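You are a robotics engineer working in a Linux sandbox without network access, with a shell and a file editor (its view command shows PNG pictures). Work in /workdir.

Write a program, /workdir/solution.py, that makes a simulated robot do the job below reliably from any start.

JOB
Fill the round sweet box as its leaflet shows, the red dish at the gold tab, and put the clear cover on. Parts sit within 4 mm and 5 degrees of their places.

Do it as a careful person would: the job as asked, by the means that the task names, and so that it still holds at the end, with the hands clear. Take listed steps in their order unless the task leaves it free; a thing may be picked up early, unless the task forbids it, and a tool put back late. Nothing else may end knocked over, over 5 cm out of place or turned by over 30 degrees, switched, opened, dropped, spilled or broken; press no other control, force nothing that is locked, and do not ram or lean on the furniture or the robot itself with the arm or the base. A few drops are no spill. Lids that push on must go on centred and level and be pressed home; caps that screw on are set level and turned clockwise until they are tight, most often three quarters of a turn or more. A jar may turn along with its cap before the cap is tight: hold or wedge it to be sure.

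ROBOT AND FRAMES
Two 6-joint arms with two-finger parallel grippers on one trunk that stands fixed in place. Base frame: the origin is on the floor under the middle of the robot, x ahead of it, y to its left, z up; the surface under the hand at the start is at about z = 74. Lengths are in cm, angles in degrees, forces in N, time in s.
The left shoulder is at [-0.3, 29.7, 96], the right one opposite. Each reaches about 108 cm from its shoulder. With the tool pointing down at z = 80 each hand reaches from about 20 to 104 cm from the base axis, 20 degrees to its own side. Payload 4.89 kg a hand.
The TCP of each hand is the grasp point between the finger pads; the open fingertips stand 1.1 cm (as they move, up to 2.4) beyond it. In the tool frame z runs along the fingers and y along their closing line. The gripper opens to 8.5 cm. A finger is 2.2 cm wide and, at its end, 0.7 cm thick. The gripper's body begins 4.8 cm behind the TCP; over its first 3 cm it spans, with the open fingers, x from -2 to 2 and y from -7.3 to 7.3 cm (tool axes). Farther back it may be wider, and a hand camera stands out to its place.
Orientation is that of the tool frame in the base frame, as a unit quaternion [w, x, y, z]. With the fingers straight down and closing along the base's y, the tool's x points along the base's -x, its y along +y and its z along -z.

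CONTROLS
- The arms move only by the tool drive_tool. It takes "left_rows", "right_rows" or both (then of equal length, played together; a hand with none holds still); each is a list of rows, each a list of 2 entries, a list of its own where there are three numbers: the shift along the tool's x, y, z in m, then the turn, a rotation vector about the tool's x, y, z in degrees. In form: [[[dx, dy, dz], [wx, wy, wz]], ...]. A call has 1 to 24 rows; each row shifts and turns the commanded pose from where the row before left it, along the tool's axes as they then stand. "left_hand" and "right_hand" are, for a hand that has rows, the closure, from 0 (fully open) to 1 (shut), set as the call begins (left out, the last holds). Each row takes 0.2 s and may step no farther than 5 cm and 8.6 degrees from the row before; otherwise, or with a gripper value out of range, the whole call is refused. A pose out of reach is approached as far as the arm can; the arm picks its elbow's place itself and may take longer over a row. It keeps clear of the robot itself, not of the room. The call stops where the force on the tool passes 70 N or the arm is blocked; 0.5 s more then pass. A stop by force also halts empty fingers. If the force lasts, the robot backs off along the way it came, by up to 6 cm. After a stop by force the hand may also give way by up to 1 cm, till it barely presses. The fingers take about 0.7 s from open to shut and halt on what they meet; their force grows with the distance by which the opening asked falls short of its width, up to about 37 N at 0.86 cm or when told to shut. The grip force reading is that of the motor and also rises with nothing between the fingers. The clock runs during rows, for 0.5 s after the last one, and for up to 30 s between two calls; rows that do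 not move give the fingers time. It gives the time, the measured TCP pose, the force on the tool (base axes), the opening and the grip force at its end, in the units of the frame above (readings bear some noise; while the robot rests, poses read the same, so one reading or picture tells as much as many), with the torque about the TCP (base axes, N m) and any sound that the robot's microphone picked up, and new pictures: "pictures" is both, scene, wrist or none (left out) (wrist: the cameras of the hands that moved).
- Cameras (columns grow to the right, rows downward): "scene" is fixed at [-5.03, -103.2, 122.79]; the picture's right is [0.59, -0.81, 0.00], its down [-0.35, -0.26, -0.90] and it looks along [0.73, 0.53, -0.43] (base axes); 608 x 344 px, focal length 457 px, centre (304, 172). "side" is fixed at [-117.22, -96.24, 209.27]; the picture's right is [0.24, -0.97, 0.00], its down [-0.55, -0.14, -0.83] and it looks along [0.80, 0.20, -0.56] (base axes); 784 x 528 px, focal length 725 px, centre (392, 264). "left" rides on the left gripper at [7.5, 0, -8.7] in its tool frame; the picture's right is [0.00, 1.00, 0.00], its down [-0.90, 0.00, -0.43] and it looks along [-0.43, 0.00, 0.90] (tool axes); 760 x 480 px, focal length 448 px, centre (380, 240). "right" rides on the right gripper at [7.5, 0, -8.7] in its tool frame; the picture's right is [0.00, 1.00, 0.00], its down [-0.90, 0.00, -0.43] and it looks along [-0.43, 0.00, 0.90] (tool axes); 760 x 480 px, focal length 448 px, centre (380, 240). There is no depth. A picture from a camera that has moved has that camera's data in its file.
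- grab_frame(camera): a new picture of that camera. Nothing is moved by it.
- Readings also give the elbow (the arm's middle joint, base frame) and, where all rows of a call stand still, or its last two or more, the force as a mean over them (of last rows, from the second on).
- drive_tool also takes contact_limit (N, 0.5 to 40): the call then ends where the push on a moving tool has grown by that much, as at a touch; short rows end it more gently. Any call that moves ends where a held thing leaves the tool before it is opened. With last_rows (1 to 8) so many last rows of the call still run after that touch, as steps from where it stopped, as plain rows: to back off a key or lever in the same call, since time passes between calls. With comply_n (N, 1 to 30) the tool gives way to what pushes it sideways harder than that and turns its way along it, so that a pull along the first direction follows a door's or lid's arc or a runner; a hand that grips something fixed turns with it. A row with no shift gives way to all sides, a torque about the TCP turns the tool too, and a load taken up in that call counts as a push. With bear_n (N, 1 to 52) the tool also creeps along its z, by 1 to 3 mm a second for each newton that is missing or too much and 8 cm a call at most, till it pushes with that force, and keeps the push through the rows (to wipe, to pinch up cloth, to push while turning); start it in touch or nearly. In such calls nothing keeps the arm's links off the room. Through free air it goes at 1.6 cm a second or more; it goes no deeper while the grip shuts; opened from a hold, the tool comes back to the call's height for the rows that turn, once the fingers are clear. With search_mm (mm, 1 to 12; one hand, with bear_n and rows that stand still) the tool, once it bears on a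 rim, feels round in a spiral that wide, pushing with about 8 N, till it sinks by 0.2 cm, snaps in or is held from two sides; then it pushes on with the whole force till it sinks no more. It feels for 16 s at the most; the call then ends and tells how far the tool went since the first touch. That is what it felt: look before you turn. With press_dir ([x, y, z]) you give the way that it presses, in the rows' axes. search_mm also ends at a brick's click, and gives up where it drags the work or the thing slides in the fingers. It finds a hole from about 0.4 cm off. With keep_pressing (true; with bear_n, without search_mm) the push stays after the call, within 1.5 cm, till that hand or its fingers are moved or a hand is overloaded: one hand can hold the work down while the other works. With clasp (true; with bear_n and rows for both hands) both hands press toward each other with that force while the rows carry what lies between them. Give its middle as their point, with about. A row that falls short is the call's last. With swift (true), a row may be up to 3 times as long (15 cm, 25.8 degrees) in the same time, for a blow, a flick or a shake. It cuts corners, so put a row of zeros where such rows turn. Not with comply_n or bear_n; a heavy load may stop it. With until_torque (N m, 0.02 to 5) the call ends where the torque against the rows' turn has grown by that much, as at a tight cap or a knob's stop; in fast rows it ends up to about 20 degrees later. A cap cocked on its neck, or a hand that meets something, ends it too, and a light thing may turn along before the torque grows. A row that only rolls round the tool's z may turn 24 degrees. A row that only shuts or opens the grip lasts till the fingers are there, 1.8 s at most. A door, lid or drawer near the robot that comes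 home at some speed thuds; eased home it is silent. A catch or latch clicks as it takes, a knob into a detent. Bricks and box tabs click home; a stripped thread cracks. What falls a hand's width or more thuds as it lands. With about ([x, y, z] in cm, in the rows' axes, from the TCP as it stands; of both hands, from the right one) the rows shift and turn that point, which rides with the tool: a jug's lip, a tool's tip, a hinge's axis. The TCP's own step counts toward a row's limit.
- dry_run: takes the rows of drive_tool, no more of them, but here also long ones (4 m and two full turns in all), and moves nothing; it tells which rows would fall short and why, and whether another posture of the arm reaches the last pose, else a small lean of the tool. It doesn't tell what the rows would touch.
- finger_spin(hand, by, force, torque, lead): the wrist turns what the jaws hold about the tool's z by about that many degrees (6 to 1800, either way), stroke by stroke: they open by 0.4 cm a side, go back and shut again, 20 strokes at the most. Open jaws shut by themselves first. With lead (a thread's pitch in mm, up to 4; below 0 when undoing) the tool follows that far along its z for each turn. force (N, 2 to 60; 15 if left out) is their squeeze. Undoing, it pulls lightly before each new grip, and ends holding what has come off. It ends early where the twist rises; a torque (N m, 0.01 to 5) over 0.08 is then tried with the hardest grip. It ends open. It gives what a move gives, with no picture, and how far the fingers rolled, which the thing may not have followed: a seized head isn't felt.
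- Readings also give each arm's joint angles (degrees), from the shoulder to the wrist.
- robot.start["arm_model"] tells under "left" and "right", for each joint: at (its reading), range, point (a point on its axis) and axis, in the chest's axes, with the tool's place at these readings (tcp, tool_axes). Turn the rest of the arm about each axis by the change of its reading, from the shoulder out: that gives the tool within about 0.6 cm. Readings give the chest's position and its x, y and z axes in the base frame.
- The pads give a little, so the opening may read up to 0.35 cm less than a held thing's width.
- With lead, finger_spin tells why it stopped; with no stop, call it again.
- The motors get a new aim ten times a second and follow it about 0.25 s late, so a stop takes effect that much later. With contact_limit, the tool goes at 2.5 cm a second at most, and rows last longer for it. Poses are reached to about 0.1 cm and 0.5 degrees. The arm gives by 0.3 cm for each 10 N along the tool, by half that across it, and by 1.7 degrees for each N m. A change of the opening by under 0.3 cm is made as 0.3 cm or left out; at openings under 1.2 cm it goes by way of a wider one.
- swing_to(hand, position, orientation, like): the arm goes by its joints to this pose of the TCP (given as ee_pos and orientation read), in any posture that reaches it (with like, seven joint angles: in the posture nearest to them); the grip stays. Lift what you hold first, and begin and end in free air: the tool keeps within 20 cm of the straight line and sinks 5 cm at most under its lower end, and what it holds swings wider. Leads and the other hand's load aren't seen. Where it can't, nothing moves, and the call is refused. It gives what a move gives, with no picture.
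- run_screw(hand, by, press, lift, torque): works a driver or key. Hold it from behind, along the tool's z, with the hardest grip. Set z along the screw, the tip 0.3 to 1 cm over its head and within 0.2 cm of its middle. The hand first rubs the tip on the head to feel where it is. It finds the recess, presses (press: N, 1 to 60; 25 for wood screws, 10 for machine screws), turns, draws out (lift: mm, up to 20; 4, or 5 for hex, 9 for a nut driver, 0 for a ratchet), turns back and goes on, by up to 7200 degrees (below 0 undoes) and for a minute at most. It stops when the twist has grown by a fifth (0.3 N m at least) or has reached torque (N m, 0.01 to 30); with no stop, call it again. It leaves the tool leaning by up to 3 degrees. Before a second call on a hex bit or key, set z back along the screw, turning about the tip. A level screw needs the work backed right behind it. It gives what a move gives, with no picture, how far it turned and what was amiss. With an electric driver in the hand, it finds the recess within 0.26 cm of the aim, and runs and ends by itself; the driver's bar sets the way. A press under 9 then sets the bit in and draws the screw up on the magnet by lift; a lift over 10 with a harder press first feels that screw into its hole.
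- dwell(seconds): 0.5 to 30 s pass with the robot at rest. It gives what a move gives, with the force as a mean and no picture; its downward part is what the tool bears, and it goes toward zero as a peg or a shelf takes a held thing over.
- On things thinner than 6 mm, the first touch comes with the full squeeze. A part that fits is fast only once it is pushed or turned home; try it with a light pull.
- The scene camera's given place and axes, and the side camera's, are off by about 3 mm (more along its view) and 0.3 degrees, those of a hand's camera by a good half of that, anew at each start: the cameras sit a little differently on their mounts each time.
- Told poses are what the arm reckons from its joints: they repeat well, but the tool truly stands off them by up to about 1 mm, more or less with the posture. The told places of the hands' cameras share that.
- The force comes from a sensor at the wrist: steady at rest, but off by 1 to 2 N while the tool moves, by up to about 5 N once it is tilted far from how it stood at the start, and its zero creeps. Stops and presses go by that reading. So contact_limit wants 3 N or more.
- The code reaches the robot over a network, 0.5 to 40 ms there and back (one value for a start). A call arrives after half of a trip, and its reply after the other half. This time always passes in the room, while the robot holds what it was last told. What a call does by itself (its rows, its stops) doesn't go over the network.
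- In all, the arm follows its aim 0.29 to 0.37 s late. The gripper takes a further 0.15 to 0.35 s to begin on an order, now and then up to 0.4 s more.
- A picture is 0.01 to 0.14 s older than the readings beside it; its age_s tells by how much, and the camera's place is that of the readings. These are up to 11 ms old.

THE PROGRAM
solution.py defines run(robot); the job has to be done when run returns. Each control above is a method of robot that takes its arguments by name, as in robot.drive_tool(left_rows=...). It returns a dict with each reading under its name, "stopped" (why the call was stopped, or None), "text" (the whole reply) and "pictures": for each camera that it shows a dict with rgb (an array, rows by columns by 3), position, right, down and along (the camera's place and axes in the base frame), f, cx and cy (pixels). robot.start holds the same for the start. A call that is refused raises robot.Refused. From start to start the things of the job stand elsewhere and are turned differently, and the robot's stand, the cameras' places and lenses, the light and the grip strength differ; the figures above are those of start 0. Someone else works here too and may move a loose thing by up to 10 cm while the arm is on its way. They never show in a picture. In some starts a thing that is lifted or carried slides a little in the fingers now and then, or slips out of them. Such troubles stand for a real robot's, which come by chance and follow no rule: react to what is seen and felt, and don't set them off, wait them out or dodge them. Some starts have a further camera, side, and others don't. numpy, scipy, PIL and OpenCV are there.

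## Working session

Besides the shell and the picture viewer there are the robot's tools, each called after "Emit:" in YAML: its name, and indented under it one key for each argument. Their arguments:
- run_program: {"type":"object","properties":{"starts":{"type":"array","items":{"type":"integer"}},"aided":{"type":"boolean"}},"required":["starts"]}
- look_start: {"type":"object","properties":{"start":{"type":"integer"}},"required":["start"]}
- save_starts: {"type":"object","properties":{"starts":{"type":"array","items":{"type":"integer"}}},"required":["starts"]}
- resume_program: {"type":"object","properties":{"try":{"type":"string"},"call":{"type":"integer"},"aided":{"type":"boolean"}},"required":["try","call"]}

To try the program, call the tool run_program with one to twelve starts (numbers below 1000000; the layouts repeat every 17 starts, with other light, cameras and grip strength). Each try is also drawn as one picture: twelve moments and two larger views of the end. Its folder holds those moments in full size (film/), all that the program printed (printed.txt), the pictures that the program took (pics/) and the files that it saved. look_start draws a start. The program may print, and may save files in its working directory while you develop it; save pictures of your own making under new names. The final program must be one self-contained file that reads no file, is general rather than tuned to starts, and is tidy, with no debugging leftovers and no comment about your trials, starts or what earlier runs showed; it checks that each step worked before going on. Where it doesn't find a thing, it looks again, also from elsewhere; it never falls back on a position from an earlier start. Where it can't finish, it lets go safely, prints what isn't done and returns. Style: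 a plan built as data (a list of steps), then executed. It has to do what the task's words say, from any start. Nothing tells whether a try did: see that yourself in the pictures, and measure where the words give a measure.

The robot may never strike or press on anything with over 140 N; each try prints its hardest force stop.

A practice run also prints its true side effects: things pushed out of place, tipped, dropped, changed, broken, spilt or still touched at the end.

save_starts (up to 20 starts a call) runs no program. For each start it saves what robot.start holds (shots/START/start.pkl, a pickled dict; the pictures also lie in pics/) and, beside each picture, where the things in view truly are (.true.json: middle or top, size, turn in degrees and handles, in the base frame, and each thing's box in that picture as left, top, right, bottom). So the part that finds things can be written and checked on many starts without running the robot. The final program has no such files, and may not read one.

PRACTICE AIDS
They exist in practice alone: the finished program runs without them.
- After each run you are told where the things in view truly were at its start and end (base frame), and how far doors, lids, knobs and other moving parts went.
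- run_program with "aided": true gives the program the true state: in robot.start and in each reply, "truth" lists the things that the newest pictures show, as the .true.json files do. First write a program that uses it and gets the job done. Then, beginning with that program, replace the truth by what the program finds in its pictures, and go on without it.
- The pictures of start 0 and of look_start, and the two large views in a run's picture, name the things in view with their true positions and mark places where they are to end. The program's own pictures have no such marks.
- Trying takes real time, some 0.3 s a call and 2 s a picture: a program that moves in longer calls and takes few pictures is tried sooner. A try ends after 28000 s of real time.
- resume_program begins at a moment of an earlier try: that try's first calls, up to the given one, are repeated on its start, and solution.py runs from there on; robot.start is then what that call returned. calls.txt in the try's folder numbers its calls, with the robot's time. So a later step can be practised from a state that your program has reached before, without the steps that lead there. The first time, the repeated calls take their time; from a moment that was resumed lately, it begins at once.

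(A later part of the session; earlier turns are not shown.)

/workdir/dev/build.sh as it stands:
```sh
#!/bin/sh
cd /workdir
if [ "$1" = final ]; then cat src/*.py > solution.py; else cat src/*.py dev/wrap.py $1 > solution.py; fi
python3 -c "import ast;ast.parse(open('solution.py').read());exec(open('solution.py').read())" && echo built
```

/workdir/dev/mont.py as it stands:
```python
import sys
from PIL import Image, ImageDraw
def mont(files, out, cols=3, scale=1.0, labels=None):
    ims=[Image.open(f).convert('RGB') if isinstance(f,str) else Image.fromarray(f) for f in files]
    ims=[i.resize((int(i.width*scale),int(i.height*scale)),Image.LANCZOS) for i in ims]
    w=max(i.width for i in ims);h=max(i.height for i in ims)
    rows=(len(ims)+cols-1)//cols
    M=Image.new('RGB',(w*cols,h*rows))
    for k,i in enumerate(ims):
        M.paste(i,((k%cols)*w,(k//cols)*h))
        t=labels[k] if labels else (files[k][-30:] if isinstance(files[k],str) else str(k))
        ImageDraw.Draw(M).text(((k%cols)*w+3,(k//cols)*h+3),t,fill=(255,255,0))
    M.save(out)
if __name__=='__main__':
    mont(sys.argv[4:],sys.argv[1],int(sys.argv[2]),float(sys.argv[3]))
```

```bash
cd /workdir && cat src/f_job.py
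```

```text
# ---------------------------------------------------------------- the job

TRAVEL_HEIGHT = TABLE + 12.5      # empty fingers pass over everything here
# Views of the box, as (height over the table, roll of the wrist).
BOX_VIEWS = ((26, 0), (15, -110), (15, 0), (15, 110))
# Views of the table, as (distance beyond the box, distance to its left, roll of the wrist), and their height.
SURVEY_VIEWS = ((-15, 28, 30), (-25, 0, 30), (5, 15, -60), (5, -20, 160), (-25, -10, -60), (5, 28, 60), (-10, 0, -160))
SURVEY_HEIGHT = 38


def offset(name, pose, goal):
    """How far a part is from a goal: sideways, upward and in angle."""
    step = step_between(goal, pose)
    angle = lean(np.linalg.inv(goal) @ pose) if SHAPES[name].is_round else np.linalg.norm(step[3:])
    return np.linalg.norm(step[:2]), step[2], angle


def convincing(fit):
    return fit.score > 0.45 and fit.agreement > 0.6 and fit.count > 25


class Job:
    def __init__(self, robot):
        self.start = robot.start
        self.arm = Arm(robot)
        self.poses = {}          # where the box and each loose part were last seen
        self.seats = {}          # the pose of each finished part in the frame of the box
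        self.doubtful = set()    # things that may have fallen or moved since they were seen
        self.known_table = []    # points at which something has stood
        self.failed = []         # tool poses at which a grasp did not work
        self.held = None         # the name of the part in the fingers
        self.hold = None         # its pose in the tool frame
        self.grip = None

    # ------------------------------------------------------------ what is where

    def held_pose(self):
        return self.arm.tool @ self.hold

    def things(self, but=None, box=None):
        """The poses of all known things but one, with the box where it is or at a pose to try."""
        things = dict(self.poses) if box is None else dict(self.poses, box=box)
        things.update({name: things["box"] @ seat for name, seat in self.seats.items()})
        if self.held:
            things[self.held] = self.held_pose()
        things.pop(but, None)
        return things

    def area(self):
        """Corners of a region that is known to be table."""
        return np.vstack([self.known_table, carried(self.poses["box"], circle(7.5, 0, 12)[0])[:, :2]])

    # ------------------------------------------------------------ seeing

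    def sight(self, view, name):
        return Sight(view, SHAPES[name].marks, view.screen(self.things(but=name)))

    def box_sight(self, view, pose):
        """The box together with the tops of the parts that are in it."""
        tops = [replace(marks, points=carried(seat, marks.points), normals=marks.normals @ seat[:3, :3].T,
                        weight=marks.weight / 3) for name, seat in self.seats.items() for marks in SHAPES[name].top_marks]
        return Sight(view, SHAPES["box"].marks + tops, view.screen(self.things(but="box", box=pose)))

    def fit_box(self, view, pose, spread):
        for size in (spread, spread / 3):
            pose = climb([self.box_sight(view, pose)], [pose], (size, size, 0, 0, 0, 8 * size), rounds=3, count=60)[0]
        return refine([self.box_sight(view, pose)], pose, (1, 1, 0, 0, 0, 5))

    def turned_to_tab(self, views, pose):
        """Of the seven turns that suit the dividers, the one that suits the tab and the dishes."""
        turns = [pose @ frame(yaw=k * SECTOR) for k in range(7)]
        return max(turns, key=lambda turn: total_score([self.box_sight(view, turn) for view in views], turn[None])[0])

    def see_box(self, view, within=14):
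        """Brings the box's pose up to date from a view, and tells whether it could."""
        fit = self.fit_box(view, self.poses["box"], 0.2)
        if fit.agreement < 0.65 or fit.count < 40:
            sight = Sight(view, SHAPES["box"].marks, view.screen({self.held: self.held_pose()} if self.held else {}))
            fits = [self.fit_box(view, self.turned_to_tab([view], rough.pose), 0.3)
                    for rough in detect(sight, SHAPES["box"], self.poses["box"][:3, 3], within)]
            fit = max(fits, key=lambda other: other.score, default=fit)
            if fit.agreement < 0.65 or fit.count < 100:
                return False
        self.poses["box"] = fit.pose
        return True

    def spot(self, view, name, middle, within):
        """Looks for a thing that stands on the table, clear of the box and the cover."""
        sight = self.sight(view, name)
        large = [pose for other, pose in self.poses.items() if other != name and other in ("box", "cover")]
        for fit in detect(sight, SHAPES[name], middle, within):
            if convincing(fit) and sight.in_view(fit.pose) > 0.55 and all(apart(fit.pose, pose) > 12 for pose in large):
                return fit
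        return None

    def see_held(self, view):
        """Brings the held part's pose in the fingers up to date."""
        sights = [Sight(view, SHAPES[self.held].marks, view.fingers)]
        tool, expected = self.arm.tool, self.held_pose()
        fits = []
        for slide, swing in ((0.2, 0.7), (0.7, 6)):
            start = climb(sights, [expected] * 4, (slide, 0.05, 0.7, 0, swing, 0), axes=tool)[0]
            fits.append(refine(sights, expected, (0.5, 0.1, 1, 0.2, swing, 0.3), axes=tool, start=start))
        fit = fits[fits[1].count > 1.15 * fits[0].count]
        if fit.agreement < 0.45:
            raise Trouble(f"the {self.held} part is not in the fingers as expected")
        self.hold = np.linalg.inv(tool) @ fit.pose

    # ------------------------------------------------------------ moving the empty hand

    def travel(self, target):
        """Goes over everything on the table to a pose, or to above it if it is low."""
        self.arm.rise_to(TRAVEL_HEIGHT)
        self.arm.open_to(FULL_GAP)
        self.arm.move(reachable(at_height(target, max(target[2, 3], TRAVEL_HEIGHT))), pace=4.5)

    def look_from(self, position, height, roll):
        self.arm.rise_to(TABLE + min(height, 30), pace=4)
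        self.travel(tool_pose(np.r_[position[:2], TABLE + height, 0, 0, roll]))
        return self.arm.look()

    def first_views(self):
        here = self.arm.tool[:3, 3]
        if "box" not in self.poses:
            yield View(self.start["pictures"]["right"], self.arm.tool, self.arm.gap)
        for roll in (0, -80, -160, 80):
            yield self.look_from(here, SURVEY_HEIGHT, roll)
        yield self.arm.look_from_afar()

    def survey_views(self):
        middle = self.poses["box"][:3, 3]
        ahead = heading(middle - SHOULDER)
        for beyond, left, roll in SURVEY_VIEWS:
            yield self.look_from(middle + beyond * direction(ahead) + left * direction(ahead + 90), SURVEY_HEIGHT, roll)

    # ------------------------------------------------------------ finding things

    def find_box(self):
        """Finds the box and its tab, and learns from it how the camera sits on the hand."""
        fit = next(filter(None, (self.spot(view, "box", self.arm.tool[:3, 3], 55) for view in self.first_views())), None)
        if not fit:
            raise Trouble("the box is not to be seen")
        self.poses["box"] = fit.pose
        views, poses = [], []
        for height, roll in BOX_VIEWS:
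            views.append(self.look_from(self.poses["box"][:3, 3], height, roll))
            if not self.see_box(views[-1]):
                raise Trouble("the box is not where it was")
            poses.append(self.poses["box"])
        if max(apart(pose, poses[-1]) for pose in poses) > 1.5:
            raise Trouble("the box has moved")
        pose = self.turned_to_tab(views, poses[-1])
        correction, self.poses["box"], error = calibrate([self.box_sight(view, pose) for view in views], pose)
        if error > 0.7:
            raise Trouble("the views of the box disagree")
        self.arm.correction = correction

    def find_box_again(self):
        for height, roll in ((30, 0), (SURVEY_HEIGHT, 120), (SURVEY_HEIGHT, -120), (20, 60)):
            if self.see_box(self.look_from(self.poses["box"][:3, 3], height, roll), within=25):
                self.doubtful.discard("box")
                return
        raise Trouble("the box is not to be seen")

    def find_parts(self, *names):
        """Looks over the table, from one place after another, until these parts are found."""
        middle, views, best = self.poses["box"][:3, 3], [], {}
        for view in self.survey_views():
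            views.append(view)
            for name in names:
                fit = self.spot(view, name, middle, 60)
                if fit and (name not in best or fit.score > best[name].score):
                    best[name], self.poses[name] = fit, fit.pose
            if all(name in best and best[name].score > 0.6 for name in names):
                break
        self.known_table += [fit.pose[:2, 3] for fit in best.values()]
        self.doubtful -= set(best)
        for name in names:
            if name not in best:
                fits = detect_anyhow([self.sight(view, name) for view in views], SHAPES[name], middle, 60)
                if not fits or fits[0].score < 0.35:
                    raise Trouble(f"the {name} part is not to be seen")
                self.poses[name] = fits[0].pose
                self.doubtful.add(name)

    def look_closely(self, name):
        """Looks at a standing part from over its grasp, and tells whether it is there or near."""
        for _ in range(3):
            before = self.poses[name]
            hand = best_grasp(name, self.things(), self.failed)[1]
            self.travel(shifted(before @ hand, UP * 6))
            fit = self.spot(self.arm.look(), name, before[:3, 3], 14)
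            if not fit or fit.agreement < 0.7:
                return False
            self.poses[name] = fit.pose
            if apart(before, fit.pose) < 2:
                return True
        return False

    def examine(self, name):
        """Looks from three sides for a part that may have fallen, and tells whether it was found."""
        shape = SHAPES[name]
        for _ in range(2):
            before = self.poses[name]
            views = [self.look_from(before[:3, 3], 17 + 1.3 * shape.radius, roll) for roll in (-120, 0, 120)]
            fits = detect_anyhow([self.sight(view, name) for view in views], shape, before[:3, 3], 20)
            if not fits or fits[0].score < 0.35:
                return False
            self.poses[name] = fits[0].pose
            if apart(before, fits[0].pose) < 5:
                self.see_box(views[-1], within=5)
                self.doubtful.discard(name)
                return True
        return False

    def locate(self, name):
        """Finds out just how a part lies, looking farther afield only if it has to."""
        for _ in range(2):
            if name not in self.doubtful and self.look_closely(name) or self.examine(name):
                return
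            self.find_parts(name)
        raise Trouble(f"the {name} part does not show clearly")

    # ------------------------------------------------------------ taking and carrying a part

    def pick(self, name):
        arm, shape, pose = self.arm, SHAPES[name], self.poses[name]
        grip, hand = best_grasp(name, self.things(), self.failed)
        grasp = reachable(pose @ hand, rise=TRAVEL_HEIGHT - (pose @ hand)[2, 3])
        near = grasp @ frame(-UP * (3 if grip.fits_box else 6))
        if apart(arm.tool, near) > 2.5 or np.linalg.norm(step_between(arm.tool, near)[3:]) > 20:
            self.travel(shifted(near, UP * 3))
        arm.open_to(grip.opening)
        arm.move(near)
        self.failed.append(grasp)
        if arm.feel_to(grasp, force=6, pace=0.3):
            raise Trouble(f"the fingers touched something on their way to the {name} part")
        view = arm.look()
        fit = refine([Sight(view, shape.marks, view.fingers)], pose, (0.2, 0.2, 0.05, 0, 0, 2))
        if fit.score < 0.35:
            raise Trouble(f"the {name} part is no longer between the fingers")
        arm.open_to(0)
        # The closing pads centre the part and square it; only what lies in their plane is left as it was.
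        off = step_between(fit.pose @ hand, arm.tool) * (1, 0, 1, 0, 1, 0)
        self.held, self.hold, self.grip = name, np.linalg.inv(hand @ motion(off)), grip
        self.check_grip()
        self.failed.pop()

    def is_holding(self):
        return self.held is not None and abs(self.arm.gap - self.grip.width) < 0.5

    def check_grip(self):
        if not self.is_holding():
            raise Trouble(f"the {self.held} part is not held")

    def carry_over(self, target):
        """Takes the held part, clear of everything else, to above a tool pose."""
        arm, name = self.arm, self.held
        others, end = self.things(but=name), target @ self.hold
        bend, foot = best_way(name, self.held_pose()[:2, 3], end[:2, 3], others, self.area())
        z = foot + max(tool[2, 3] - lowest(name, tool @ self.hold) for tool in (arm.tool, target))
        arm.rise_to(z, pace=1.2)
        self.check_grip()
        arm.move(reachable(at_height(target, z)), 2.5, bend)
        self.check_grip()

    def release(self, wider):
        arm, name, pose = self.arm, self.held, self.held_pose()
        arm.open_to(arm.gap + wider)
        self.held, self.poses[name] = None, pose
        arm.move(reachable(arm.tool @ frame(-UP * 6)), pace=1.2)

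    def set_down(self):
        name = self.held
        self.arm.feel_to(shifted(self.arm.tool, UP * (TABLE - 0.4 - lowest(name, self.held_pose()))), force=5)
        self.release(1.5)
        if lean(self.poses[name]) > 10 or self.poses[name][2, 3] > TABLE + 1.2:
            self.doubtful.add(name)
        else:
            self.poses[name] = levelled(self.poses[name], TABLE)

    def set_aside(self):
        """Stands the held part on a bare spot, as upright as the hand can turn it."""
        name, others = self.held, self.things(but=self.held)
        spot = bare_spot(name, self.held_pose()[:2, 3], others, self.area())
        pitch = np.clip(heading((-self.hold[2, 2], self.hold[0, 2])), -38, 48)
        tools = [frame((*spot, 0), yaw) @ pitched(pitch) @ DOWN for yaw in ALL_ROUND]
        tools = [shifted(tool, UP * (TABLE - lowest(name, tool @ self.hold))) for tool in tools]
        roll = posture(self.arm.tool)[5]
        self.carry_over(min(tools, key=lambda tool: strain(tool, self.grip.opening, others)
                            + (abs(posture(tool)[5] - roll) + abs(posture(tool)[5])) / 200))
        self.set_down()

    # ------------------------------------------------------------ putting it in

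    def seated_tool(self):
        """The tool pose that has the held part in its place; a round one keeps its turn."""
        goal = self.poses["box"] @ PLACES[self.held]
        if SHAPES[self.held].is_round:
            goal = frame(goal[:3, 3], heading(self.held_pose()[:3, 0]))
        return goal @ np.linalg.inv(self.hold)

    def held_offset(self):
        return offset(self.held, self.held_pose(), self.poses["box"] @ PLACES[self.held])

    def put_in(self):
        """Lines the held part up over its place by sight and lowers it until it is felt to sit."""
        arm = self.arm
        for _ in range(8):
            self.carry_over(self.seated_tool())
            view = arm.look()
            self.see_held(view)
            if not self.see_box(view):
                self.doubtful.add("box")
                raise Trouble("the box is not where it was")
            aside, _, angle = self.held_offset()
            if aside > 0.3 or angle > 2.5:
                continue
            seated = self.seated_tool()
            if aside > 0.06 or angle > 0.8:
                arm.move(at_height(seated, arm.tool[2, 3]))
            arm.feel_to(shifted(seated, -UP * 0.2), force=7)
            self.check_grip()
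            if self.held_offset()[1] < 0.3:
                return
        raise Trouble(f"the {self.held} part does not go into its place")

    def accept(self, name, pose):
        """Counts a part as finished if it lies in its place, and tells whether it does."""
        seat = np.linalg.inv(self.poses["box"]) @ pose
        aside, above, angle = offset(name, seat, PLACES[name])
        if aside > 0.33 or above > 0.3 or angle > 4:
            return False
        self.seats[name] = levelled(seat, BOX_FLOOR)
        self.poses.pop(name, None)
        return True

    def confirm(self, name, view):
        """Checks in a view that a part sits in its place; if not, it is in doubt."""
        shape, expected = SHAPES[name], self.things()[name]
        self.seats.pop(name, None)
        self.poses[name] = expected = levelled(expected, TABLE + BOX_FLOOR)
        sights = [Sight(view, shape.top_marks, view.screen(self.things(but=name)))]
        start = climb(sights, [expected], standing_freedom(shape, 0.15, 1.5))[0]
        fit = refine(sights, start, standing_freedom(shape, 0.5, 5))
        if not (fit.agreement > 0.55 and fit.score > 0.4 and self.accept(name, fit.pose)):
            self.doubtful.add(name)
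        return name in self.seats

    def fit_part(self, name):
        for _ in range(4):
            if "box" in self.doubtful:
                self.find_box_again()
            self.locate(name)
            if self.accept(name, self.poses[name]):
                return
            self.pick(name)
            if not self.grip.fits_box:
                self.set_aside()
                continue
            self.put_in()
            self.release(1.3 if SHAPES[name].is_round else 0.65)
            self.arm.open_to(FULL_GAP)
            self.arm.rise_to(TABLE + (30 if name == "cover" else 0))
            view = self.arm.look()
            self.see_box(view, within=3)
            if self.confirm(name, view):
                return
        raise Trouble(f"the {name} part does not sit right")

    def review(self, *names):
        """Checks from above that these parts are all in their places, and sees to any that is not."""
        view = self.look_from(self.poses["box"][:3, 3], 30, 0)
        if not self.see_box(view):
            self.doubtful.add("box")
        for name in [name for name in names if name not in self.seats or not self.confirm(name, view)]:
            self.fit_part(name)

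    def withdraw(self):
        self.arm.rise_to(TABLE + 30, pace=3)

    def let_go(self):
        """After trouble: sets down what the fingers still hold, and lifts them clear."""
        self.arm.rest()
        if self.is_holding():
            try:
                self.set_aside()
            except Trouble:
                self.arm.rest()
        if self.is_holding():
            self.set_down()
        if self.held:
            self.poses[self.held] = levelled(self.held_pose(), TABLE)
            self.doubtful.add(self.held)
            self.arm.open_to(min(self.arm.gap + 1, FULL_GAP))
            self.held = None
        self.arm.rise_to(TRAVEL_HEIGHT, pace=1.2)


# ---------------------------------------------------------------- the plan

DISHES = ("yellow", "orange", "red", "pink", "purple", "blue", "green")     # in the leaflet's order
PLAN = [("find the box and its tab", Job.find_box, ()),
        ("find the parts", Job.find_parts, (*DISHES, "pot", "cover")),
        *((f"put the {colour} dish in", Job.fit_part, (colour,)) for colour in DISHES),
        ("check the ring of dishes", Job.review, DISHES),
        ("put the pot in the middle", Job.fit_part, ("pot",)),
        ("put the cover on", Job.fit_part, ("cover",)),
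        ("take the hand away", Job.withdraw, ())]
ATTEMPTS = 7


def attempt(job, title, action, arguments):
    """Tries one step of the plan until it has worked, and tells whether it has."""
    for _ in range(ATTEMPTS):
        try:
            action(job, *arguments)
            return True
        except Trouble as trouble:
            print(f"{title}: {trouble}")
        try:
            job.let_go()
        except Trouble as trouble:
            print(f"letting go: {trouble}")
    return False


def run(robot):
    job = Job(robot)
    for index, step in enumerate(PLAN):
        if not attempt(job, *step):
            print("Not done: " + "; ".join(title for title, _, _ in PLAN[index:]))
            return
    print("The box is filled and covered.")
```

```bash
cd /workdir && cat dev/wrap.py dev/vis.py dev/t4.py; ls runs 2>/dev/null | head -50
```

```text
# ======== development logging ========
import pickle as _pk, time as _tm, functools as _ft, traceback as _tb
_TR=open('trace.txt','w') if False else None
import builtins as _bi
def _t(*a):
    _bi.print(*a,file=_TR,flush=True)
def print(*a):
    _bi.print(*[str(x)[:170] for x in a]); _t('!!',*a)
_LOG=[]; _NAME={'round':'box','white':'pot','clear':'cover'}
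_STATE={'truth':{}, 'n':0}
def _tp(things):
    T={}
    for t in things or []:
        n=t['name'].split()[0]; n=_NAME.get(n,n)
        if n not in SHAPES or 'yaw' not in t: continue
        c=np.array(t['centre'],float); y=t['yaw']-90
        if n=='box': c=c-0.9*direction(y)
        T[n]=frame((c[0],c[1],t['foot_top_z'][0]),y)
    return T
def _p(P): return f"({P[0,3]:.2f},{P[1,3]:.2f},{P[2,3]:.2f} y{heading(P[:3,0]):.1f} l{lean(P):.1f})"
def _f(f): return 'None' if f is None else f"{_p(f.pose)} s{f.score:.2f} a{f.agreement:.2f} n{f.count}"
def _vs(n,P):
    T=_STATE['truth'].get(n)
    return '' if T is None else f" T{(P[:3,3]-T[:3,3]).round(2).tolist()}"+('' if SHAPES[n].is_round else f" {wrapped(heading(P[:3,0])-heading(T[:3,0])):.1f}")
class _Robot:
    def __init__(s,r): s.r=r; s.start=r.start; s.Refused=r.Refused; s.calls=0
    def drive_tool(s,**k):
        R=s.r.drive_tool(**k); s.calls+=1
        snd=[l for l in R['text'].split('\n') if 'sound' in l.lower() or 'heard' in l.lower() or 'microphone' in l.lower()]
        _t(f"  #{s.calls} t{R['time']} n{len(k.get('right_rows',[]))} {({a:b for a,b in k.items() if 'rows' not in a} or '')} p{R['right_ee_pos']} q6 {R['right_joint angles'][6]} F{R['right_ft_force']} g{R['right_finger_gap']}", R['stopped'] or '', *snd)
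        return R
    def grab_frame(s,**k):
        R=s.r.grab_frame(**k); s.calls+=1
        _STATE['truth']=_tp(R.get('truth')); J=_STATE['job']
        pic={a:b for a,b in R['pictures'][k['camera']].items() if a!='rgb'}
        _LOG.append(dict(call=s.calls,cam=k['camera'],pic=pic,truth=R.get('truth'),tool=J.arm.tool,gap=J.arm.gap,corr=J.arm.correction,held=J.held,hold=J.hold,poses=dict(J.poses),seats=dict(J.seats),doubtful=set(J.doubtful),where=[f.name for f in _tb.extract_stack()[:-1]][-7:]))
        _t(f"  #{s.calls} picture {len(_LOG)}")
        return R
    def __getattr__(s,a):
        def call(**k):
            s.calls+=1; return getattr(s.r,a)(**k)
        return call
def _after(owner,name,show):
    get=(lambda:owner[name]) if isinstance(owner,dict) else (lambda:getattr(owner,name))
    try: old=get()
    except (KeyError,AttributeError): return
    @_ft.wraps(old)
    def new(*a,**k):
        r=old(*a,**k)
        try: show(r,*a,**k)
        except Exception as e: _t('log error',name,repr(e))
        return r
    if isinstance(owner,dict): owner[name]=new
    else: setattr(owner,name,new)
def _shape_name(sh): return [n for n,s in SHAPES.items() if s is sh][0]
_after(globals(),'detect',lambda r,si,sh,*a,**k: r and _t('    detect',_shape_name(sh),_f(r[0]),f'v{si.in_view(r[0].pose):.2f}',_vs(_shape_name(sh),r[0].pose)))
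_after(globals(),'detect_anyhow',lambda r,si,sh,*a,**k: [_t('    anyhow',_shape_name(sh),_f(f),_vs(_shape_name(sh),f.pose)) for f in r])
_after(globals(),'best_grasp',lambda r,n,*a: _t('    grasp',n,'grip',GRIPS[n].index(r[0]),'pitch',round(heading((-r[1][2,2],r[1][2,0]))),'lean',round(lean(a[0][n]@r[1]@DOWN))))
_after(globals(),'best_way',lambda r,n,*a: _t('    way',r[0].round(0).tolist(),round(r[1]-TABLE,1)))
_after(globals(),'calibrate',lambda r,*a: _t('    calib',step_between(np.eye(4),r[0]).round(3),_p(r[1]),_vs('box',r[1]),round(r[2],2)))
_after(globals(),'offset',lambda r,n,P,G: _t('    offset',n,step_between(G,P).round(2).tolist()))
_after(Job,'fit_box',lambda r,*a,**k: _t('    box',_f(r),_vs('box',r.pose)))
_after(Job,'see_held',lambda r,J,v: _t('    held',J.held,_p(J.held_pose()),_vs(J.held,J.held_pose()),'in tool',J.hold[:3,3].round(2).tolist(),f'pitch {math.degrees(math.asin(J.hold[0,2])):.1f}'))
_after(globals(),'refine',lambda r,*a,**k: _tb.extract_stack()[-3].name not in ('detect','detect_anyhow','calibrate','fit_box') and _t('      refine',_tb.extract_stack()[-3].name,_f(r)))
_attempt=attempt
def attempt(job,title,*a):
    _STATE['job']=job; _t('==',title,f'cpu {_tm.process_time():.0f}'); return _attempt(job,title,*a)
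_run=run
def run(robot):
    global _TR; _TR=open('trace.txt','w')
    try: _run(_Robot(robot))
    except Exception: _bi.print(_tb.format_exc()); raise
    finally: _pk.dump(_LOG,open('log.pkl','wb'))
import sys,os,pickle,json,time,glob
sys.path.insert(0,'/workdir/dev')
exec(''.join(open(f).read() for f in sorted(glob.glob('/workdir/src/*.py'))),globals())
from mont import mont
NAME={'round':'box','white':'pot','clear':'cover'}
def tpose(things):
    T={}
    for t in things:
        n=t['name'].split()[0]; n=NAME.get(n,n)
        if n not in SHAPES or 'yaw' not in t: continue
        c=np.array(t['centre'],float); y=t['yaw']-90
        if n=='box': c=c-0.9*direction(y)
        T[n]=frame((c[0],c[1],t['foot_top_z'][0]),y)
    return T
def tool_of(pic):
    M=np.eye(4); M[:3,:3]=Rotation.from_matrix(np.array([[0,1,0],[-.9027,0,-.4303],[-.4303,0,.9027]]).T).as_matrix(); M[:3,3]=[7.5,0,-8.73]
    return camera_pose(pic)@np.linalg.inv(M)
def overlay(view,items,k=1,clear=None):
    im=np.clip(view.colour,0,255).astype(np.uint8)
    c=view.clear if clear is None else clear
    im[c==0]=im[c==0]//2+np.uint8([0,0,60])
    im=cv2.resize(im,None,fx=k,fy=k,interpolation=cv2.INTER_CUBIC)
    for marks,pose in items:
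        s=Sight(view,marks,c)
        for m in marks:
            if m.kind=='tint': continue
            for p in view.project(carried(pose,m.points[s.facing(m,pose)])):
                if abs(p).max()<5000: cv2.circle(im,(int((p[0]+.5)*k),int((p[1]+.5)*k)),1,(0,255,255),-1)
    return im
from PIL import Image
def load(run):
    L=pickle.load(open(f'/workdir/runs/{run}/log.pkl','rb'))
    files=sorted((f for f in glob.glob(f'/workdir/runs/{run}/pics/*.png') if not os.path.basename(f).startswith('000_')),key=lambda f:int(os.path.basename(f).split('_')[0]))
    files=files[len(files)-len(L):]
    for e,f in zip(L,files): e['file']=f; e['T']=tpose(e['truth'] or [])
    return L
def view_of(e,corr=None):
    p=dict(e['pic'],rgb=np.array(Image.open(e['file']).convert('RGB')))
    return View(p,e['tool'],e['gap'],e['corr'] if corr is None else corr) if e['cam']=='right' else View(p)
def job_of(e):
    class R: start={'right_orientation':[0,0,1,0],'right_ee_pos':[0,0,0],'right_finger_gap':8}
    J=Job(R); J.arm.tool=e['tool']; J.arm.gap=e['gap']; J.arm.correction=e['corr']; J.poses=dict(e['poses']); J.seats=dict(e['seats']); J.held=e['held']; J.hold=e['hold']; return J
def P_(P): return f"({P[0,3]:.2f},{P[1,3]:.2f},{P[2,3]:.2f} y{heading(P[:3,0]):.1f} l{lean(P):.1f})"
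def F_(f): return 'None' if f is None else f"{P_(f.pose)} s{f.score:.2f} a{f.agreement:.2f} n{f.count}"
def edge_image(v,sights,pose,k=1,im=None):
    if im is None:
        im=np.clip(v.colour,0,255).astype(np.uint8); im=cv2.resize(im,None,fx=k,fy=k,interpolation=cv2.INTER_CUBIC)
    for si in sights:
        pts,px,ac,st=si.edges(pose,2)
        if len(pts)==0: continue
        m=v.project(carried(pose,pts)); ok=st&(np.abs(((m-px)*ac).sum(1))<1.2)
        for q,s_ in zip(m,ok): cv2.circle(im,(int((q[0]+.5)*k),int((q[1]+.5)*k)),1,(0,255,255) if s_ else (255,0,255),-1)
    return im
exec(open('/workdir/dev/vis.py').read())
for run in ('007_start0','007_start1','007_start2','007_start3'):
    L=load(run); J=job_of(L[3]); views=[view_of(e) for e in L[:4]]
    pose=J.turned_to_tab(views,J.fit_box(views[-1],L[3]['poses']['box'],.2).pose)
    c,P,err=calibrate([J.box_sight(v,pose) for v in views],pose)
    print(run,step_between(np.eye(4),c).round(3),P_(P),P_(L[3]['T']['box']),round(err,2))
L=load('007_start2'); e=L[102]; J=job_of(e); vs=[view_of(L[i]) for i in (102,104,105)]
t0=time.time()
for f in detect_anyhow([J.sight(v,'green') for v in vs],SHAPES['green'],np.array([62,-46,74.]),20): print(F_(f))
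print(time.time()-t0,P_(e['T']['green']))
f=detect_anyhow([J.sight(v,'green') for v in vs],SHAPES['green'],np.array([62,-46,74.]),20)[0]
J.poses['green']=f.pose; t0=time.time(); g,h=best_grasp('green',J.things(),[]); print(g,h.round(2),time.time()-t0)
t0=time.time(); g,h=best_grasp('pot',J.things(),[]); print(g.width,h.round(2),time.time()-t0)
J.known_table=[p[:2,3] for p in L[8]['poses'].values()]
t0=time.time(); print(best_way('pot',J.poses['pot'][:2,3],J.poses['box'][:2,3],J.things(but='pot'),J.area()),time.time()-t0, bare_spot('green',f.pose[:2,3],J.things(but='green'),J.area()))
002_start13
003_start0
004_start0
006_start0
007_start0
007_start1
007_start2
007_start3
```

```bash
cd /workdir && dev/build.sh
```

```text
built
```

Emit:
run_program:
  starts: [0]
  aided: true

```text
start 0: the program ran to its end; ended at 548 s after 257 calls; force stops 0; side effects: none; picture: runs/008_start0/film.png
truly, at the start (base frame, cm): round enamel box middle [62.7, -56.5, 75.1], turned 46.0 degrees; red sweet dish middle [41.8, -49.3, 75.9], turned -84.0 degrees; orange sweet dish middle [78.7, -19.2, 75.9], turned 33.0 degrees; yellow sweet dish middle [88.1, -48.2, 75.9], turned 91.0 degrees; green sweet dish middle [66.0, -29.5, 75.9], turned 129.0 degrees; blue sweet dish middle [32.8, -62.9, 75.9], turned -21.0 degrees; purple sweet dish middle [93.1, -38.1, 75.9], turned 97.0 degrees; pink sweet dish middle [79.0, -39.5, 75.9], turned -81.0 degrees; white centre pot middle [91.6, -20.1, 76.6], turned 107.0 degrees; clear cover middle [45.9, -78.0, 78.3], turned -133.0 degrees
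truly, at the end (base frame, cm): round enamel box middle [63.7, -57.5, 75.1], turned 44.0 degrees; red sweet dish middle [67.5, -61.3, 76.6], turned 44.0 degrees; orange sweet dish middle [69.4, -56.2, 76.6], turned 95.0 degrees; yellow sweet dish middle [66.5, -51.4, 76.6], turned 147.0 degrees; green sweet dish middle [60.9, -50.7, 76.6], turned -162.0 degrees; blue sweet dish middle [57.0, -54.5, 76.6], turned -110.0 degrees; purple sweet dish middle [57.5, -60.1, 76.6], turned -58.0 degrees; pink sweet dish middle [62.3, -63.1, 76.6], turned -7.0 degrees; white centre pot middle [63.1, -56.7, 77.3], turned 107.0 degrees; clear cover middle [63.0, -56.8, 79.0], turned -133.0 degrees; sweet box leaflet middle [85.9, -75.7, 87.3], turned -137.0 degrees
truly, parts that move: spray bottle trigger turns from 0 (shut) to 20 (open) degrees: -0 at the start, -0 to -0 on the way, -0 at the end
put the pink dish in: the pink part is no longer between the fingers
check the ring of dishes: the red part is not held
The box is filled and covered.
```

```bash
cd /workdir && grep -v '^  #' runs/008_start0/trace.txt | cut -c1-190 | head -230
```

```text
== find the box and its tab cpu 0
    detect box (61.75,-56.09,74.00 y-44.4 l0.0) s0.78 a0.93 n280 v1.00 
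    box (61.72,-56.02,74.00 y-44.4 l0.0) s0.62 a0.90 n239  T[-0.33, -0.15, 0.0] -0.4
    box (62.01,-56.15,74.00 y-44.2 l0.0) s0.69 a0.87 n252  T[-0.04, -0.28, 0.0] -0.2
    box (61.71,-55.97,74.00 y-44.4 l0.0) s0.72 a0.83 n232  T[-0.34, -0.1, 0.0] -0.4
    box (61.95,-55.79,74.00 y-44.3 l0.0) s0.71 a0.88 n244  T[-0.1, 0.09, 0.0] -0.3
    calib [ 0.048  0.176 -0.031  0.033  0.137  0.046] (61.91,-55.96,74.00 y-44.3 l0.0)  T[-0.14, -0.09, 0.0] -0.3 0.23
== find the parts cpu 2
    detect yellow (87.97,-48.30,74.00 y3.7 l0.0) s0.67 a0.72 n98 v1.00  T[-0.13, -0.1, 0.0] 2.7
    detect orange (78.62,-19.36,74.00 y-56.3 l0.0) s0.79 a0.72 n97 v0.98  T[-0.08, -0.16, 0.0] 0.7
    detect red (41.65,-49.45,74.00 y-173.5 l0.0) s0.85 a0.79 n99 v1.00  T[-0.15, -0.15, 0.0] 0.5
    detect pink (78.80,-39.53,74.00 y-171.4 l0.0) s0.53 a0.73 n88 v1.00  T[-0.2, -0.03, 0.0] -0.4
    detect purple (92.89,-38.24,74.00 y7.8 l0.0) s0.62 a0.87 n118 v1.00  T[-0.21, -0.14, 0.0] 0.8
    detect green (65.88,-29.60,74.00 y39.0 l0.0) s0.72 a0.71 n89 v1.00  T[-0.12, -0.1, 0.0] 0.0
    detect pot (109.54,-24.76,74.00 y0.0 l0.0) s0.31 a0.40 n20 v0.58  T[17.94, -4.66, 0.0]
    detect cover (45.72,-78.21,74.00 y0.0 l0.0) s0.27 a0.69 n20 v0.16  T[-0.18, -0.21, 0.0]
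    detect yellow (74.72,-85.50,74.00 y-122.9 l0.0) s0.25 a0.40 n53 v0.98  T[-13.38, -37.3, 0.0] -123.9
    detect orange (14.16,-82.46,74.00 y-132.0 l0.0) s0.48 a0.31 n38 v1.00  T[-64.54, -63.26, 0.0] -75.0
    detect red (41.73,-49.32,74.00 y-174.0 l0.0) s0.69 a0.86 n83 v1.00  T[-0.07, -0.02, 0.0] 0.0
    detect purple (80.30,-79.62,74.00 y-133.9 l0.0) s0.25 a0.62 n26 v0.30  T[-12.8, -41.52, 0.0] -140.9
    detect blue (32.64,-63.03,74.00 y-110.5 l0.0) s0.67 a0.79 n95 v1.00  T[-0.16, -0.13, 0.0] 0.5
    detect green (63.22,-30.44,74.00 y44.9 l0.0) s0.25 a0.50 n19 v0.46  T[-2.78, -0.94, 0.0] 5.9
    detect pot (85.86,-62.49,74.00 y0.0 l0.0) s0.27 a0.23 n18 v1.00  T[-5.74, -42.39, 0.0]
    detect cover (45.80,-78.09,74.00 y0.0 l0.0) s0.62 a0.75 n106 v1.00  T[-0.1, -0.09, 0.0]
    detect yellow (88.02,-48.30,74.00 y1.2 l0.0) s0.80 a0.81 n99 v1.00  T[-0.08, -0.1, 0.0] 0.2
    detect orange (78.65,-19.38,74.00 y-57.3 l0.0) s0.81 a0.73 n97 v1.00  T[-0.05, -0.18, 0.0] -0.3
    detect red (64.84,-48.92,74.00 y67.6 l0.0) s0.28 a0.34 n31 v0.42  T[23.04, 0.38, 0.0] -118.4
    detect pink (78.88,-39.59,74.00 y-170.3 l0.0) s0.68 a0.99 n132 v1.00  T[-0.12, -0.09, 0.0] 0.7
    detect purple (92.98,-38.18,74.00 y7.0 l0.0) s0.69 a0.75 n91 v1.00  T[-0.12, -0.08, 0.0] -0.0
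    detect green (65.87,-29.56,74.00 y38.8 l0.0) s0.75 a0.75 n101 v1.00  T[-0.13, -0.06, 0.0] -0.2
    detect pot (91.45,-20.26,74.00 y0.0 l0.0) s0.79 a0.86 n66 v1.00  T[-0.15, -0.16, 0.0]
== put the yellow dish in cpu 13
    grasp yellow grip 0 pitch 0 lean 0
    detect yellow (88.09,-48.29,74.00 y1.3 l0.0) s0.70 a0.98 n130 v1.00  T[-0.01, -0.09, 0.0] 0.3
    offset yellow [13.78, -18.33, -0.72, 0.0, 0.0, -57.27]
    grasp yellow grip 0 pitch 0 lean 0
      refine pick (88.09,-48.34,74.01 y1.0 l0.0) s0.77 a0.74 n99
    way [[-6.0, 2.0], [4.0, 7.0]] 5.2
      refine see_held (65.16,-50.52,79.16 y58.4 l0.7) s0.68 a0.94 n93
      refine see_held (65.16,-50.52,79.15 y58.4 l0.8) s0.69 a0.94 n93
    held yellow (65.16,-50.52,79.16 y58.4 l0.7)  T[-0.04, -0.12, 0.06] -0.6 in tool [-0.07, -0.05, 4.18] pitch 0.6
    box (61.92,-56.02,74.00 y-44.1 l0.0) s0.46 a0.98 n120  T[-0.14, -0.15, 0.0] -0.1
    offset yellow [-0.03, 0.09, 4.44, -0.58, 0.37, -0.3]
    offset yellow [0.07, -0.06, -0.0, -0.27, 0.1, 0.06]
    box (61.90,-55.99,74.00 y-44.2 l0.0) s0.54 a0.95 n174  T[-0.15, -0.11, 0.0] -0.2
      refine confirm (65.22,-50.48,74.72 y58.5 l0.0) s0.78 a0.95 n112
    offset yellow [0.01, 0.02, -0.0, 0.0, 0.0, -0.21]
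== put the orange dish in cpu 14
    grasp orange grip 0 pitch 0 lean 0
    detect orange (78.63,-19.38,74.00 y-57.0 l0.0) s0.90 a0.99 n132 v1.00  T[-0.07, -0.18, 0.0] 0.0
    offset orange [14.79, 34.2, -0.72, 0.0, 0.0, -64.24]
    grasp orange grip 0 pitch 0 lean 0
      refine pick (78.66,-19.40,74.00 y-56.9 l0.0) s0.79 a0.84 n112
    way [[-20.0, -32.0], [23.0, -0.0]] 6.0
      refine see_held (68.38,-55.12,79.82 y7.1 l0.3) s0.70 a0.93 n94
      refine see_held (68.38,-55.11,79.82 y7.2 l0.4) s0.70 a0.94 n94
    held orange (68.38,-55.12,79.82 y7.1 l0.3)  T[-0.12, -0.02, 0.02] 0.1 in tool [-0.12, 0.03, 4.2] pitch 0.6
    box (61.87,-55.96,74.00 y-44.3 l0.0) s0.46 a0.98 n161  T[-0.18, -0.09, 0.0] -0.3
    offset orange [0.14, 0.02, 5.1, 0.28, 0.01, -0.01]
    offset orange [-0.04, 0.05, -0.06, 0.1, -0.3, 0.08]
    box (61.87,-55.96,74.00 y-44.2 l0.0) s0.56 a0.99 n244  T[-0.18, -0.09, 0.0] -0.2
      refine confirm (68.20,-55.17,74.72 y7.2 l0.0) s0.97 a0.94 n111
    offset orange [-0.04, -0.0, -0.0, 0.0, 0.0, 0.01]
== put the red dish in cpu 15
    grasp red grip 0 pitch 0 lean 0
    detect red (41.67,-49.35,74.00 y-174.2 l0.0) s0.79 a0.99 n132 v1.00  T[-0.13, -0.05, 0.0] -0.2
    offset red [-25.51, -9.35, -0.72, -0.0, -0.0, -129.94]
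    grasp red grip 0 pitch 0 lean 0
      refine pick (41.70,-49.35,74.03 y-174.0 l0.0) s0.76 a0.74 n99
    way [[-7.0, -11.0], [-0.0, -8.0]] 6.0
      refine see_held (66.39,-60.54,79.97 y-44.0 l0.4) s0.70 a0.94 n90
      refine see_held (66.39,-60.53,79.97 y-44.0 l0.4) s0.70 a0.92 n88
    held red (66.39,-60.54,79.97 y-44.0 l0.4)  T[-0.01, -0.04, 0.07] -0.0 in tool [0.09, -0.05, 4.11] pitch 0.3
    box (61.89,-55.93,74.00 y-44.3 l0.0) s0.46 a0.85 n163  T[-0.16, -0.05, 0.0] -0.3
    offset red [0.02, -0.16, 5.25, 0.03, -0.39, 0.27]
    offset red [0.04, 0.02, -0.05, 0.36, 0.09, -0.35]
    box (61.88,-55.92,74.00 y-44.4 l0.0) s0.52 a0.93 n262  T[-0.17, -0.04, 0.0] -0.4
      refine confirm (66.50,-60.44,74.72 y-44.4 l0.0) s0.96 a0.92 n109
    offset red [0.04, -0.0, -0.0, 0.0, 0.0, -0.06]
== put the pink dish in cpu 16
    grasp pink grip 0 pitch 0 lean 0
    detect pink (78.89,-39.58,74.00 y-170.7 l0.0) s0.71 a0.96 n128 v1.00  T[-0.11, -0.08, 0.0] 0.3
    offset pink [-24.39, 15.27, -0.72, 0.0, 0.0, -74.88]
    grasp pink grip 0 pitch 0 lean 0
      refine pick (78.89,-39.58,74.00 y-170.7 l0.0) s0.03 a0.00 n0
!! put the pink dish in: the pink part is no longer between the fingers
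    grasp pink grip 0 pitch 0 lean 0
    detect pink (86.47,-40.90,74.00 y-170.9 l0.0) s0.79 a0.98 n128 v1.00  T[-0.13, -0.1, 0.0] 0.1
    grasp pink grip 5 pitch 0 lean 0
    detect pink (86.50,-40.86,74.00 y-171.2 l0.0) s0.78 a0.98 n130 v1.00  T[-0.1, -0.06, 0.0] -0.2
    offset pink [-23.88, 22.98, -0.72, 0.0, 0.0, -75.4]
    grasp pink grip 5 pitch 0 lean 0
      refine pick (86.49,-40.90,74.01 y-171.1 l0.0) s0.71 a0.84 n113
    way [[-0.0, -0.0], [-0.0, -0.0]] 5.2
    grasp pink grip 0 pitch 0 lean 0
    detect pink (78.92,-40.33,74.00 y-169.6 l0.0) s0.77 a1.00 n133 v1.00  T[-0.18, -0.13, 0.0] -0.6
    offset pink [-23.65, 15.38, -0.72, 0.0, 0.0, -73.81]
    grasp pink grip 0 pitch 0 lean 0
      refine pick (78.93,-40.35,74.01 y-169.6 l0.0) s0.73 a0.80 n107
    way [[-24.0, 14.0], [-12.0, -9.0]] 6.0
      refine see_held (60.98,-62.47,79.83 y-95.9 l0.8) s0.62 a0.92 n93
      refine see_held (60.85,-62.31,79.63 y-95.8 l0.5) s0.62 a0.73 n77
    held pink (60.98,-62.47,79.83 y-95.9 l0.8)  T[-0.22, -0.07, 0.03] 0.1 in tool [-0.16, 0.09, 4.25] pitch 0.4
    box (61.86,-55.94,74.00 y-44.4 l0.0) s0.47 a0.95 n246  T[-0.19, -0.07, 0.0] -0.4
    offset pink [0.16, -0.21, 5.11, -0.74, -0.26, -0.07]
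    offset pink [-0.03, -0.02, -0.04, -0.31, 0.34, -0.07]
    box (61.87,-55.98,74.00 y-44.4 l0.0) s0.54 a0.95 n316  T[-0.19, -0.1, 0.0] -0.4
      refine confirm (61.25,-62.35,74.72 y-96.0 l0.0) s0.97 a0.98 n116
    offset pink [-0.01, 0.03, -0.0, 0.0, 0.0, -0.19]
== put the purple dish in cpu 19
    grasp purple grip 0 pitch 0 lean 0
    detect purple (92.99,-38.17,74.00 y7.3 l0.0) s0.78 a0.97 n129 v1.00  T[-0.11, -0.07, 0.0] 0.3
    offset purple [-42.23, 1.87, -0.72, 0.0, 0.0, 154.56]
    grasp purple grip 0 pitch 0 lean 0
      refine pick (92.95,-38.15,74.01 y7.5 l0.0) s0.73 a0.78 n105
    way [[-30.0, 4.0], [-29.0, 11.0]] 6.0
      refine see_held (56.40,-59.57,79.89 y-147.2 l0.3) s0.72 a0.95 n96
      refine see_held (56.40,-59.58,79.89 y-147.2 l0.4) s0.72 a0.94 n95
    held purple (56.40,-59.57,79.89 y-147.2 l0.3)  T[-0.1, -0.17, -0.01] -0.2 in tool [-0.12, -0.12, 4.18] pitch 0.7
    box (61.91,-55.95,74.00 y-44.4 l0.0) s0.40 a0.92 n182  T[-0.14, -0.08, 0.0] -0.4
    offset purple [0.18, 0.06, 5.17, 0.29, -0.12, 0.1]
    offset purple [0.08, 0.07, 0.02, 0.23, -0.02, -0.16]
    box (61.91,-55.94,74.00 y-44.4 l0.0) s0.50 a0.93 n290  T[-0.14, -0.07, 0.0] -0.4
      refine confirm (56.46,-59.45,74.72 y-147.5 l0.0) s0.86 a0.95 n112
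    offset purple [0.06, 0.0, -0.0, 0.0, 0.0, -0.17]
== put the blue dish in cpu 21
    grasp blue grip 0 pitch 0 lean 0
    detect blue (32.69,-62.96,74.00 y-111.0 l0.0) s0.64 a0.89 n116 v1.00  T[-0.11, -0.06, 0.0] 0.0
    offset blue [19.0, 16.03, -0.72, 0.0, 0.0, 87.74]
    grasp blue grip 0 pitch 0 lean 0
      refine pick (32.70,-62.94,74.04 y-111.0 l0.0) s0.69 a0.76 n102
    way [[-3.0, 1.0], [5.0, 8.0]] 6.0
      refine see_held (55.79,-54.12,79.88 y161.4 l0.4) s0.70 a0.72 n73
      refine see_held (55.78,-54.09,79.91 y161.5 l0.5) s0.69 a0.87 n86
    held blue (55.78,-54.09,79.91 y161.5 l0.5)  T[-0.22, -0.19, 0.01] 0.5 in tool [-0.22, -0.05, 4.05] pitch 0.4
    box (61.90,-56.00,74.00 y-44.4 l0.0) s0.41 a0.84 n202  T[-0.16, -0.13, 0.0] -0.4
    offset blue [-0.01, 0.15, 5.19, 0.46, -0.13, 0.19]
    offset blue [0.02, 0.03, -0.04, 0.01, -0.37, 0.19]
    box (61.87,-55.99,74.00 y-44.4 l0.0) s0.48 a0.88 n309  T[-0.18, -0.11, 0.0] -0.4
      refine confirm (55.78,-53.92,74.72 y161.7 l0.0) s0.98 a0.96 n113
    offset blue [0.02, -0.0, -0.0, 0.0, 0.0, 0.38]
== put the green dish in cpu 22
    grasp green grip 0 pitch 0 lean 0
    detect green (65.89,-29.61,74.00 y38.9 l0.0) s0.65 a0.90 n120 v1.00  T[-0.11, -0.11, 0.0] -0.1
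    offset green [17.03, -12.73, -0.72, 0.0, 0.0, -71.0]
    grasp green grip 0 pitch 0 lean 0
      refine pick (65.92,-29.63,74.02 y38.6 l0.0) s0.69 a0.79 n106
    way [[-5.0, -0.0], [-4.0, -0.0]] 6.0
      refine see_held (59.69,-49.99,79.99 y109.6 l0.7) s0.63 a0.92 n91
      refine see_held (59.87,-49.94,79.84 y109.7 l1.8) s0.64 a0.63 n64
    held green (59.69,-49.99,79.99 y109.6 l0.7)  T[-0.11, 0.01, 0.09] -0.4 in tool [0.06, 0.02, 4.1] pitch 0.5
    box (61.90,-55.95,74.00 y-44.4 l0.0) s0.44 a0.88 n297  T[-0.15, -0.07, 0.0] -0.4
    offset green [-0.07, 0.06, 5.27, -0.53, 0.48, -0.24]
    offset green [0.03, -0.0, -0.0, -0.25, 0.08, 0.21]
    box (61.92,-55.95,74.00 y-44.4 l0.0) s0.52 a0.92 n420  T[-0.14, -0.08, 0.0] -0.4
      refine confirm (59.67,-49.91,74.72 y109.8 l0.0) s0.97 a0.96 n113
    offset green [0.03, 0.06, -0.0, 0.0, 0.0, -0.07]
== check the ring of dishes cpu 24
    box (61.87,-55.95,74.00 y-44.5 l0.0) s0.58 a0.90 n715  T[-0.18, -0.07, 0.0] -0.5
      refine confirm (65.21,-50.47,74.72 y58.4 l0.0) s0.94 a1.00 n108
    offset yellow [0.0, 0.03, -0.0, 0.0, 0.0, -0.03]
      refine confirm (68.19,-55.18,74.72 y7.1 l0.0) s0.58 a0.88 n84
    offset orange [-0.05, -0.0, -0.0, 0.0, 0.0, 0.18]
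      refine confirm (66.63,-60.05,74.72 y-43.8 l0.0) s0.56 a0.44 n42
      refine confirm (61.25,-62.32,74.72 y-95.8 l0.0) s0.64 a0.91 n99
    offset pink [-0.02, 0.03, -0.0, 0.0, 0.0, 0.13]
      refine confirm (56.42,-59.44,74.72 y-147.4 l0.0) s0.94 a1.00 n109
    offset purple [0.05, 0.0, -0.0, 0.0, 0.0, -0.08]
      refine confirm (55.78,-53.87,74.72 y161.2 l0.0) s0.80 a0.84 n86
    offset blue [0.01, -0.01, -0.0, 0.0, 0.0, 0.0]
      refine confirm (59.63,-49.90,74.72 y110.0 l0.0) s0.98 a0.99 n118
    offset green [0.03, 0.06, -0.0, 0.0, 0.0, 0.15]
    anyhow red (66.77,-61.81,75.62 y-45.1 l23.2) s0.52 a0.50 n180  T[0.17, -1.41, 0.92] -1.1
    anyhow red (85.34,-70.51,77.94 y156.0 l126.4) s0.40 a0.57 n54  T[18.74, -10.11, 3.24] -160.0
    anyhow red (81.02,-68.48,83.74 y-117.7 l141.1) s0.31 a0.50 n71  T[14.42, -8.08, 9.04] -73.7
    box (61.87,-55.98,74.00 y-44.4 l0.0) s0.65 a0.93 n646  T[-0.18, -0.11, 0.0] -0.4
    offset red [1.15, -0.74, 0.9, -12.62, -19.45, -2.79]
    grasp red grip 1 pitch 0 lean 23
      refine pick (66.71,-61.76,75.59 y-44.1 l23.2) s0.43 a0.25 n34
!! check the ring of dishes: the red part is not held
    box (62.68,-56.50,74.00 y-45.0 l0.0) s0.36 a0.44 n330  T[-0.39, 0.35, 0.0] 1.0
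    detect box (62.96,-56.89,74.00 y-46.6 l0.0) s0.35 a0.52 n144 v0.98  T[-0.12, -0.04, 0.0] -0.6
    box (62.87,-56.83,74.00 y-45.9 l0.0) s0.60 a0.84 n624  T[-0.21, 0.03, 0.0] 0.1
    box (68.75,-52.84,74.00 y168.8 l0.0) s0.19 a0.15 n108  T[5.67, 4.01, 0.0] -145.2
    box (57.90,-62.47,74.00 y-103.6 l0.0) s0.20 a0.21 n146  T[-5.18, -5.62, 0.0] -57.6
      refine confirm (66.40,-51.46,74.72 y56.5 l0.0) s0.89 a1.00 n109
    offset yellow [0.0, -0.03, -0.0, 0.0, 0.0, -0.48]
      refine confirm (69.22,-56.28,74.72 y5.1 l0.0) s0.60 a0.58 n63
    offset orange [-0.04, -0.07, -0.0, 0.0, 0.0, -0.45]
      refine confirm (62.12,-63.19,74.72 y-96.6 l0.0) s0.60 a0.81 n88
    offset pink [-0.01, 0.07, -0.0, 0.0, 0.0, 0.73]
      refine confirm (57.35,-60.20,74.72 y-148.1 l0.0) s0.90 a0.99 n107
    offset purple [0.05, 0.02, -0.0, 0.0, 0.0, 0.66]
      refine confirm (56.81,-54.58,74.72 y160.0 l0.0) s0.97 a0.86 n104
    offset blue [0.04, -0.02, -0.0, 0.0, 0.0, 0.22]
      refine confirm (60.75,-50.69,74.72 y108.4 l0.0) s0.98 a0.99 n117
    offset green [0.07, 0.08, -0.0, 0.0, 0.0, 0.04]
    anyhow red (67.58,-61.76,74.70 y-46.2 l1.3) s0.64 a0.89 n275  T[-0.02, -0.16, 0.0] -0.2
    anyhow red (85.67,-70.29,77.75 y-111.8 l129.5) s0.43 a0.53 n51  T[18.07, -8.69, 3.05] -65.8
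    anyhow red (78.01,-67.68,79.56 y-125.2 l90.5) s0.31 a0.29 n48  T[10.41, -6.08, 4.86] -79.2
    box (62.89,-56.84,74.00 y-45.8 l0.0) s0.65 a0.90 n633  T[-0.18, 0.02, 0.0] 0.2
    offset red [0.37, -0.07, -0.02, -0.08, -1.25, -0.41]
    grasp red grip 0 pitch 0 lean 1
      refine pick (67.55,-61.75,74.72 y-46.3 l1.3) s0.69 a0.74 n99
    way [[0.0, -0.0], [0.0, 0.0]] 6.0
      refine see_held (67.39,-61.50,80.01 y-46.1 l0.1) s0.62 a0.81 n81
      refine see_held (67.39,-61.50,80.01 y-46.1 l0.1) s0.62 a0.81 n81
    held red (67.39,-61.50,80.01 y-46.1 l0.1)  T[-0.11, -0.1, 0.01] -0.1 in tool [-0.05, 0.05, 4.17] pitch -0.1
    box (62.86,-56.81,74.00 y-45.7 l0.0) s0.46 a0.80 n279  T[-0.21, 0.04, 0.0] 0.3
    offset red [0.09, -0.03, 5.29, 0.02, -0.05, -0.39]
    offset red [0.08, -0.03, -0.03, -0.01, -0.42, -0.03]
    box (62.85,-56.82,74.00 y-45.7 l0.0) s0.52 a0.83 n384  T[-0.22, 0.03, 0.0] 0.3
      refine confirm (67.37,-61.45,74.72 y-45.8 l0.0) s0.97 a0.97 n114
    offset red [0.05, 0.0, -0.0, 0.0, 0.0, -0.04]
== put the pot in the middle cpu 38
    grasp pot grip 0 pitch 0 lean 0
    detect pot (91.49,-20.23,74.00 y0.0 l0.0) s0.88 a0.95 n63 v1.00  T[-0.11, -0.13, 0.0]
    offset pot [-6.23, 46.04, -0.72, 0.0, 0.0, 45.75]
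    grasp pot grip 0 pitch 0 lean 0
      refine pick (91.51,-20.23,74.01 y-0.0 l0.0) s0.71 a1.00 n53
    way [[-4.0, -8.0], [23.0, 5.0]] 6.0
      refine see_held (62.74,-56.93,80.21 y-0.2 l0.6) s0.71 a0.98 n51
      refine see_held (62.74,-56.93,80.20 y-0.2 l0.5) s0.71 a0.98 n51
    held pot (62.74,-56.93,80.21 y-0.2 l0.6)  T[-0.16, -0.13, 0.11] in tool [0.01, -0.05, 6.01] pitch 0.0
    box (62.89,-56.80,74.00 y-45.9 l0.0) s0.51 a0.90 n483  T[-0.18, 0.06, 0.0] 0.1
    offset pot [-0.01, -0.2, 5.49, -0.57, 0.12, 45.63]
    offset pot [0.03, 0.08, 0.05, 0.05, -0.13, 45.63]
    box (62.89,-56.82,74.00 y-45.8 l0.0) s0.61 a0.90 n633  T[-0.18, 0.04, 0.0] 0.2
      refine confirm (62.99,-56.80,74.72 y-0.2 l0.0) s0.87 a1.00 n57
    offset pot [0.06, 0.08, -0.0, 0.0, 0.0, 45.6]
```

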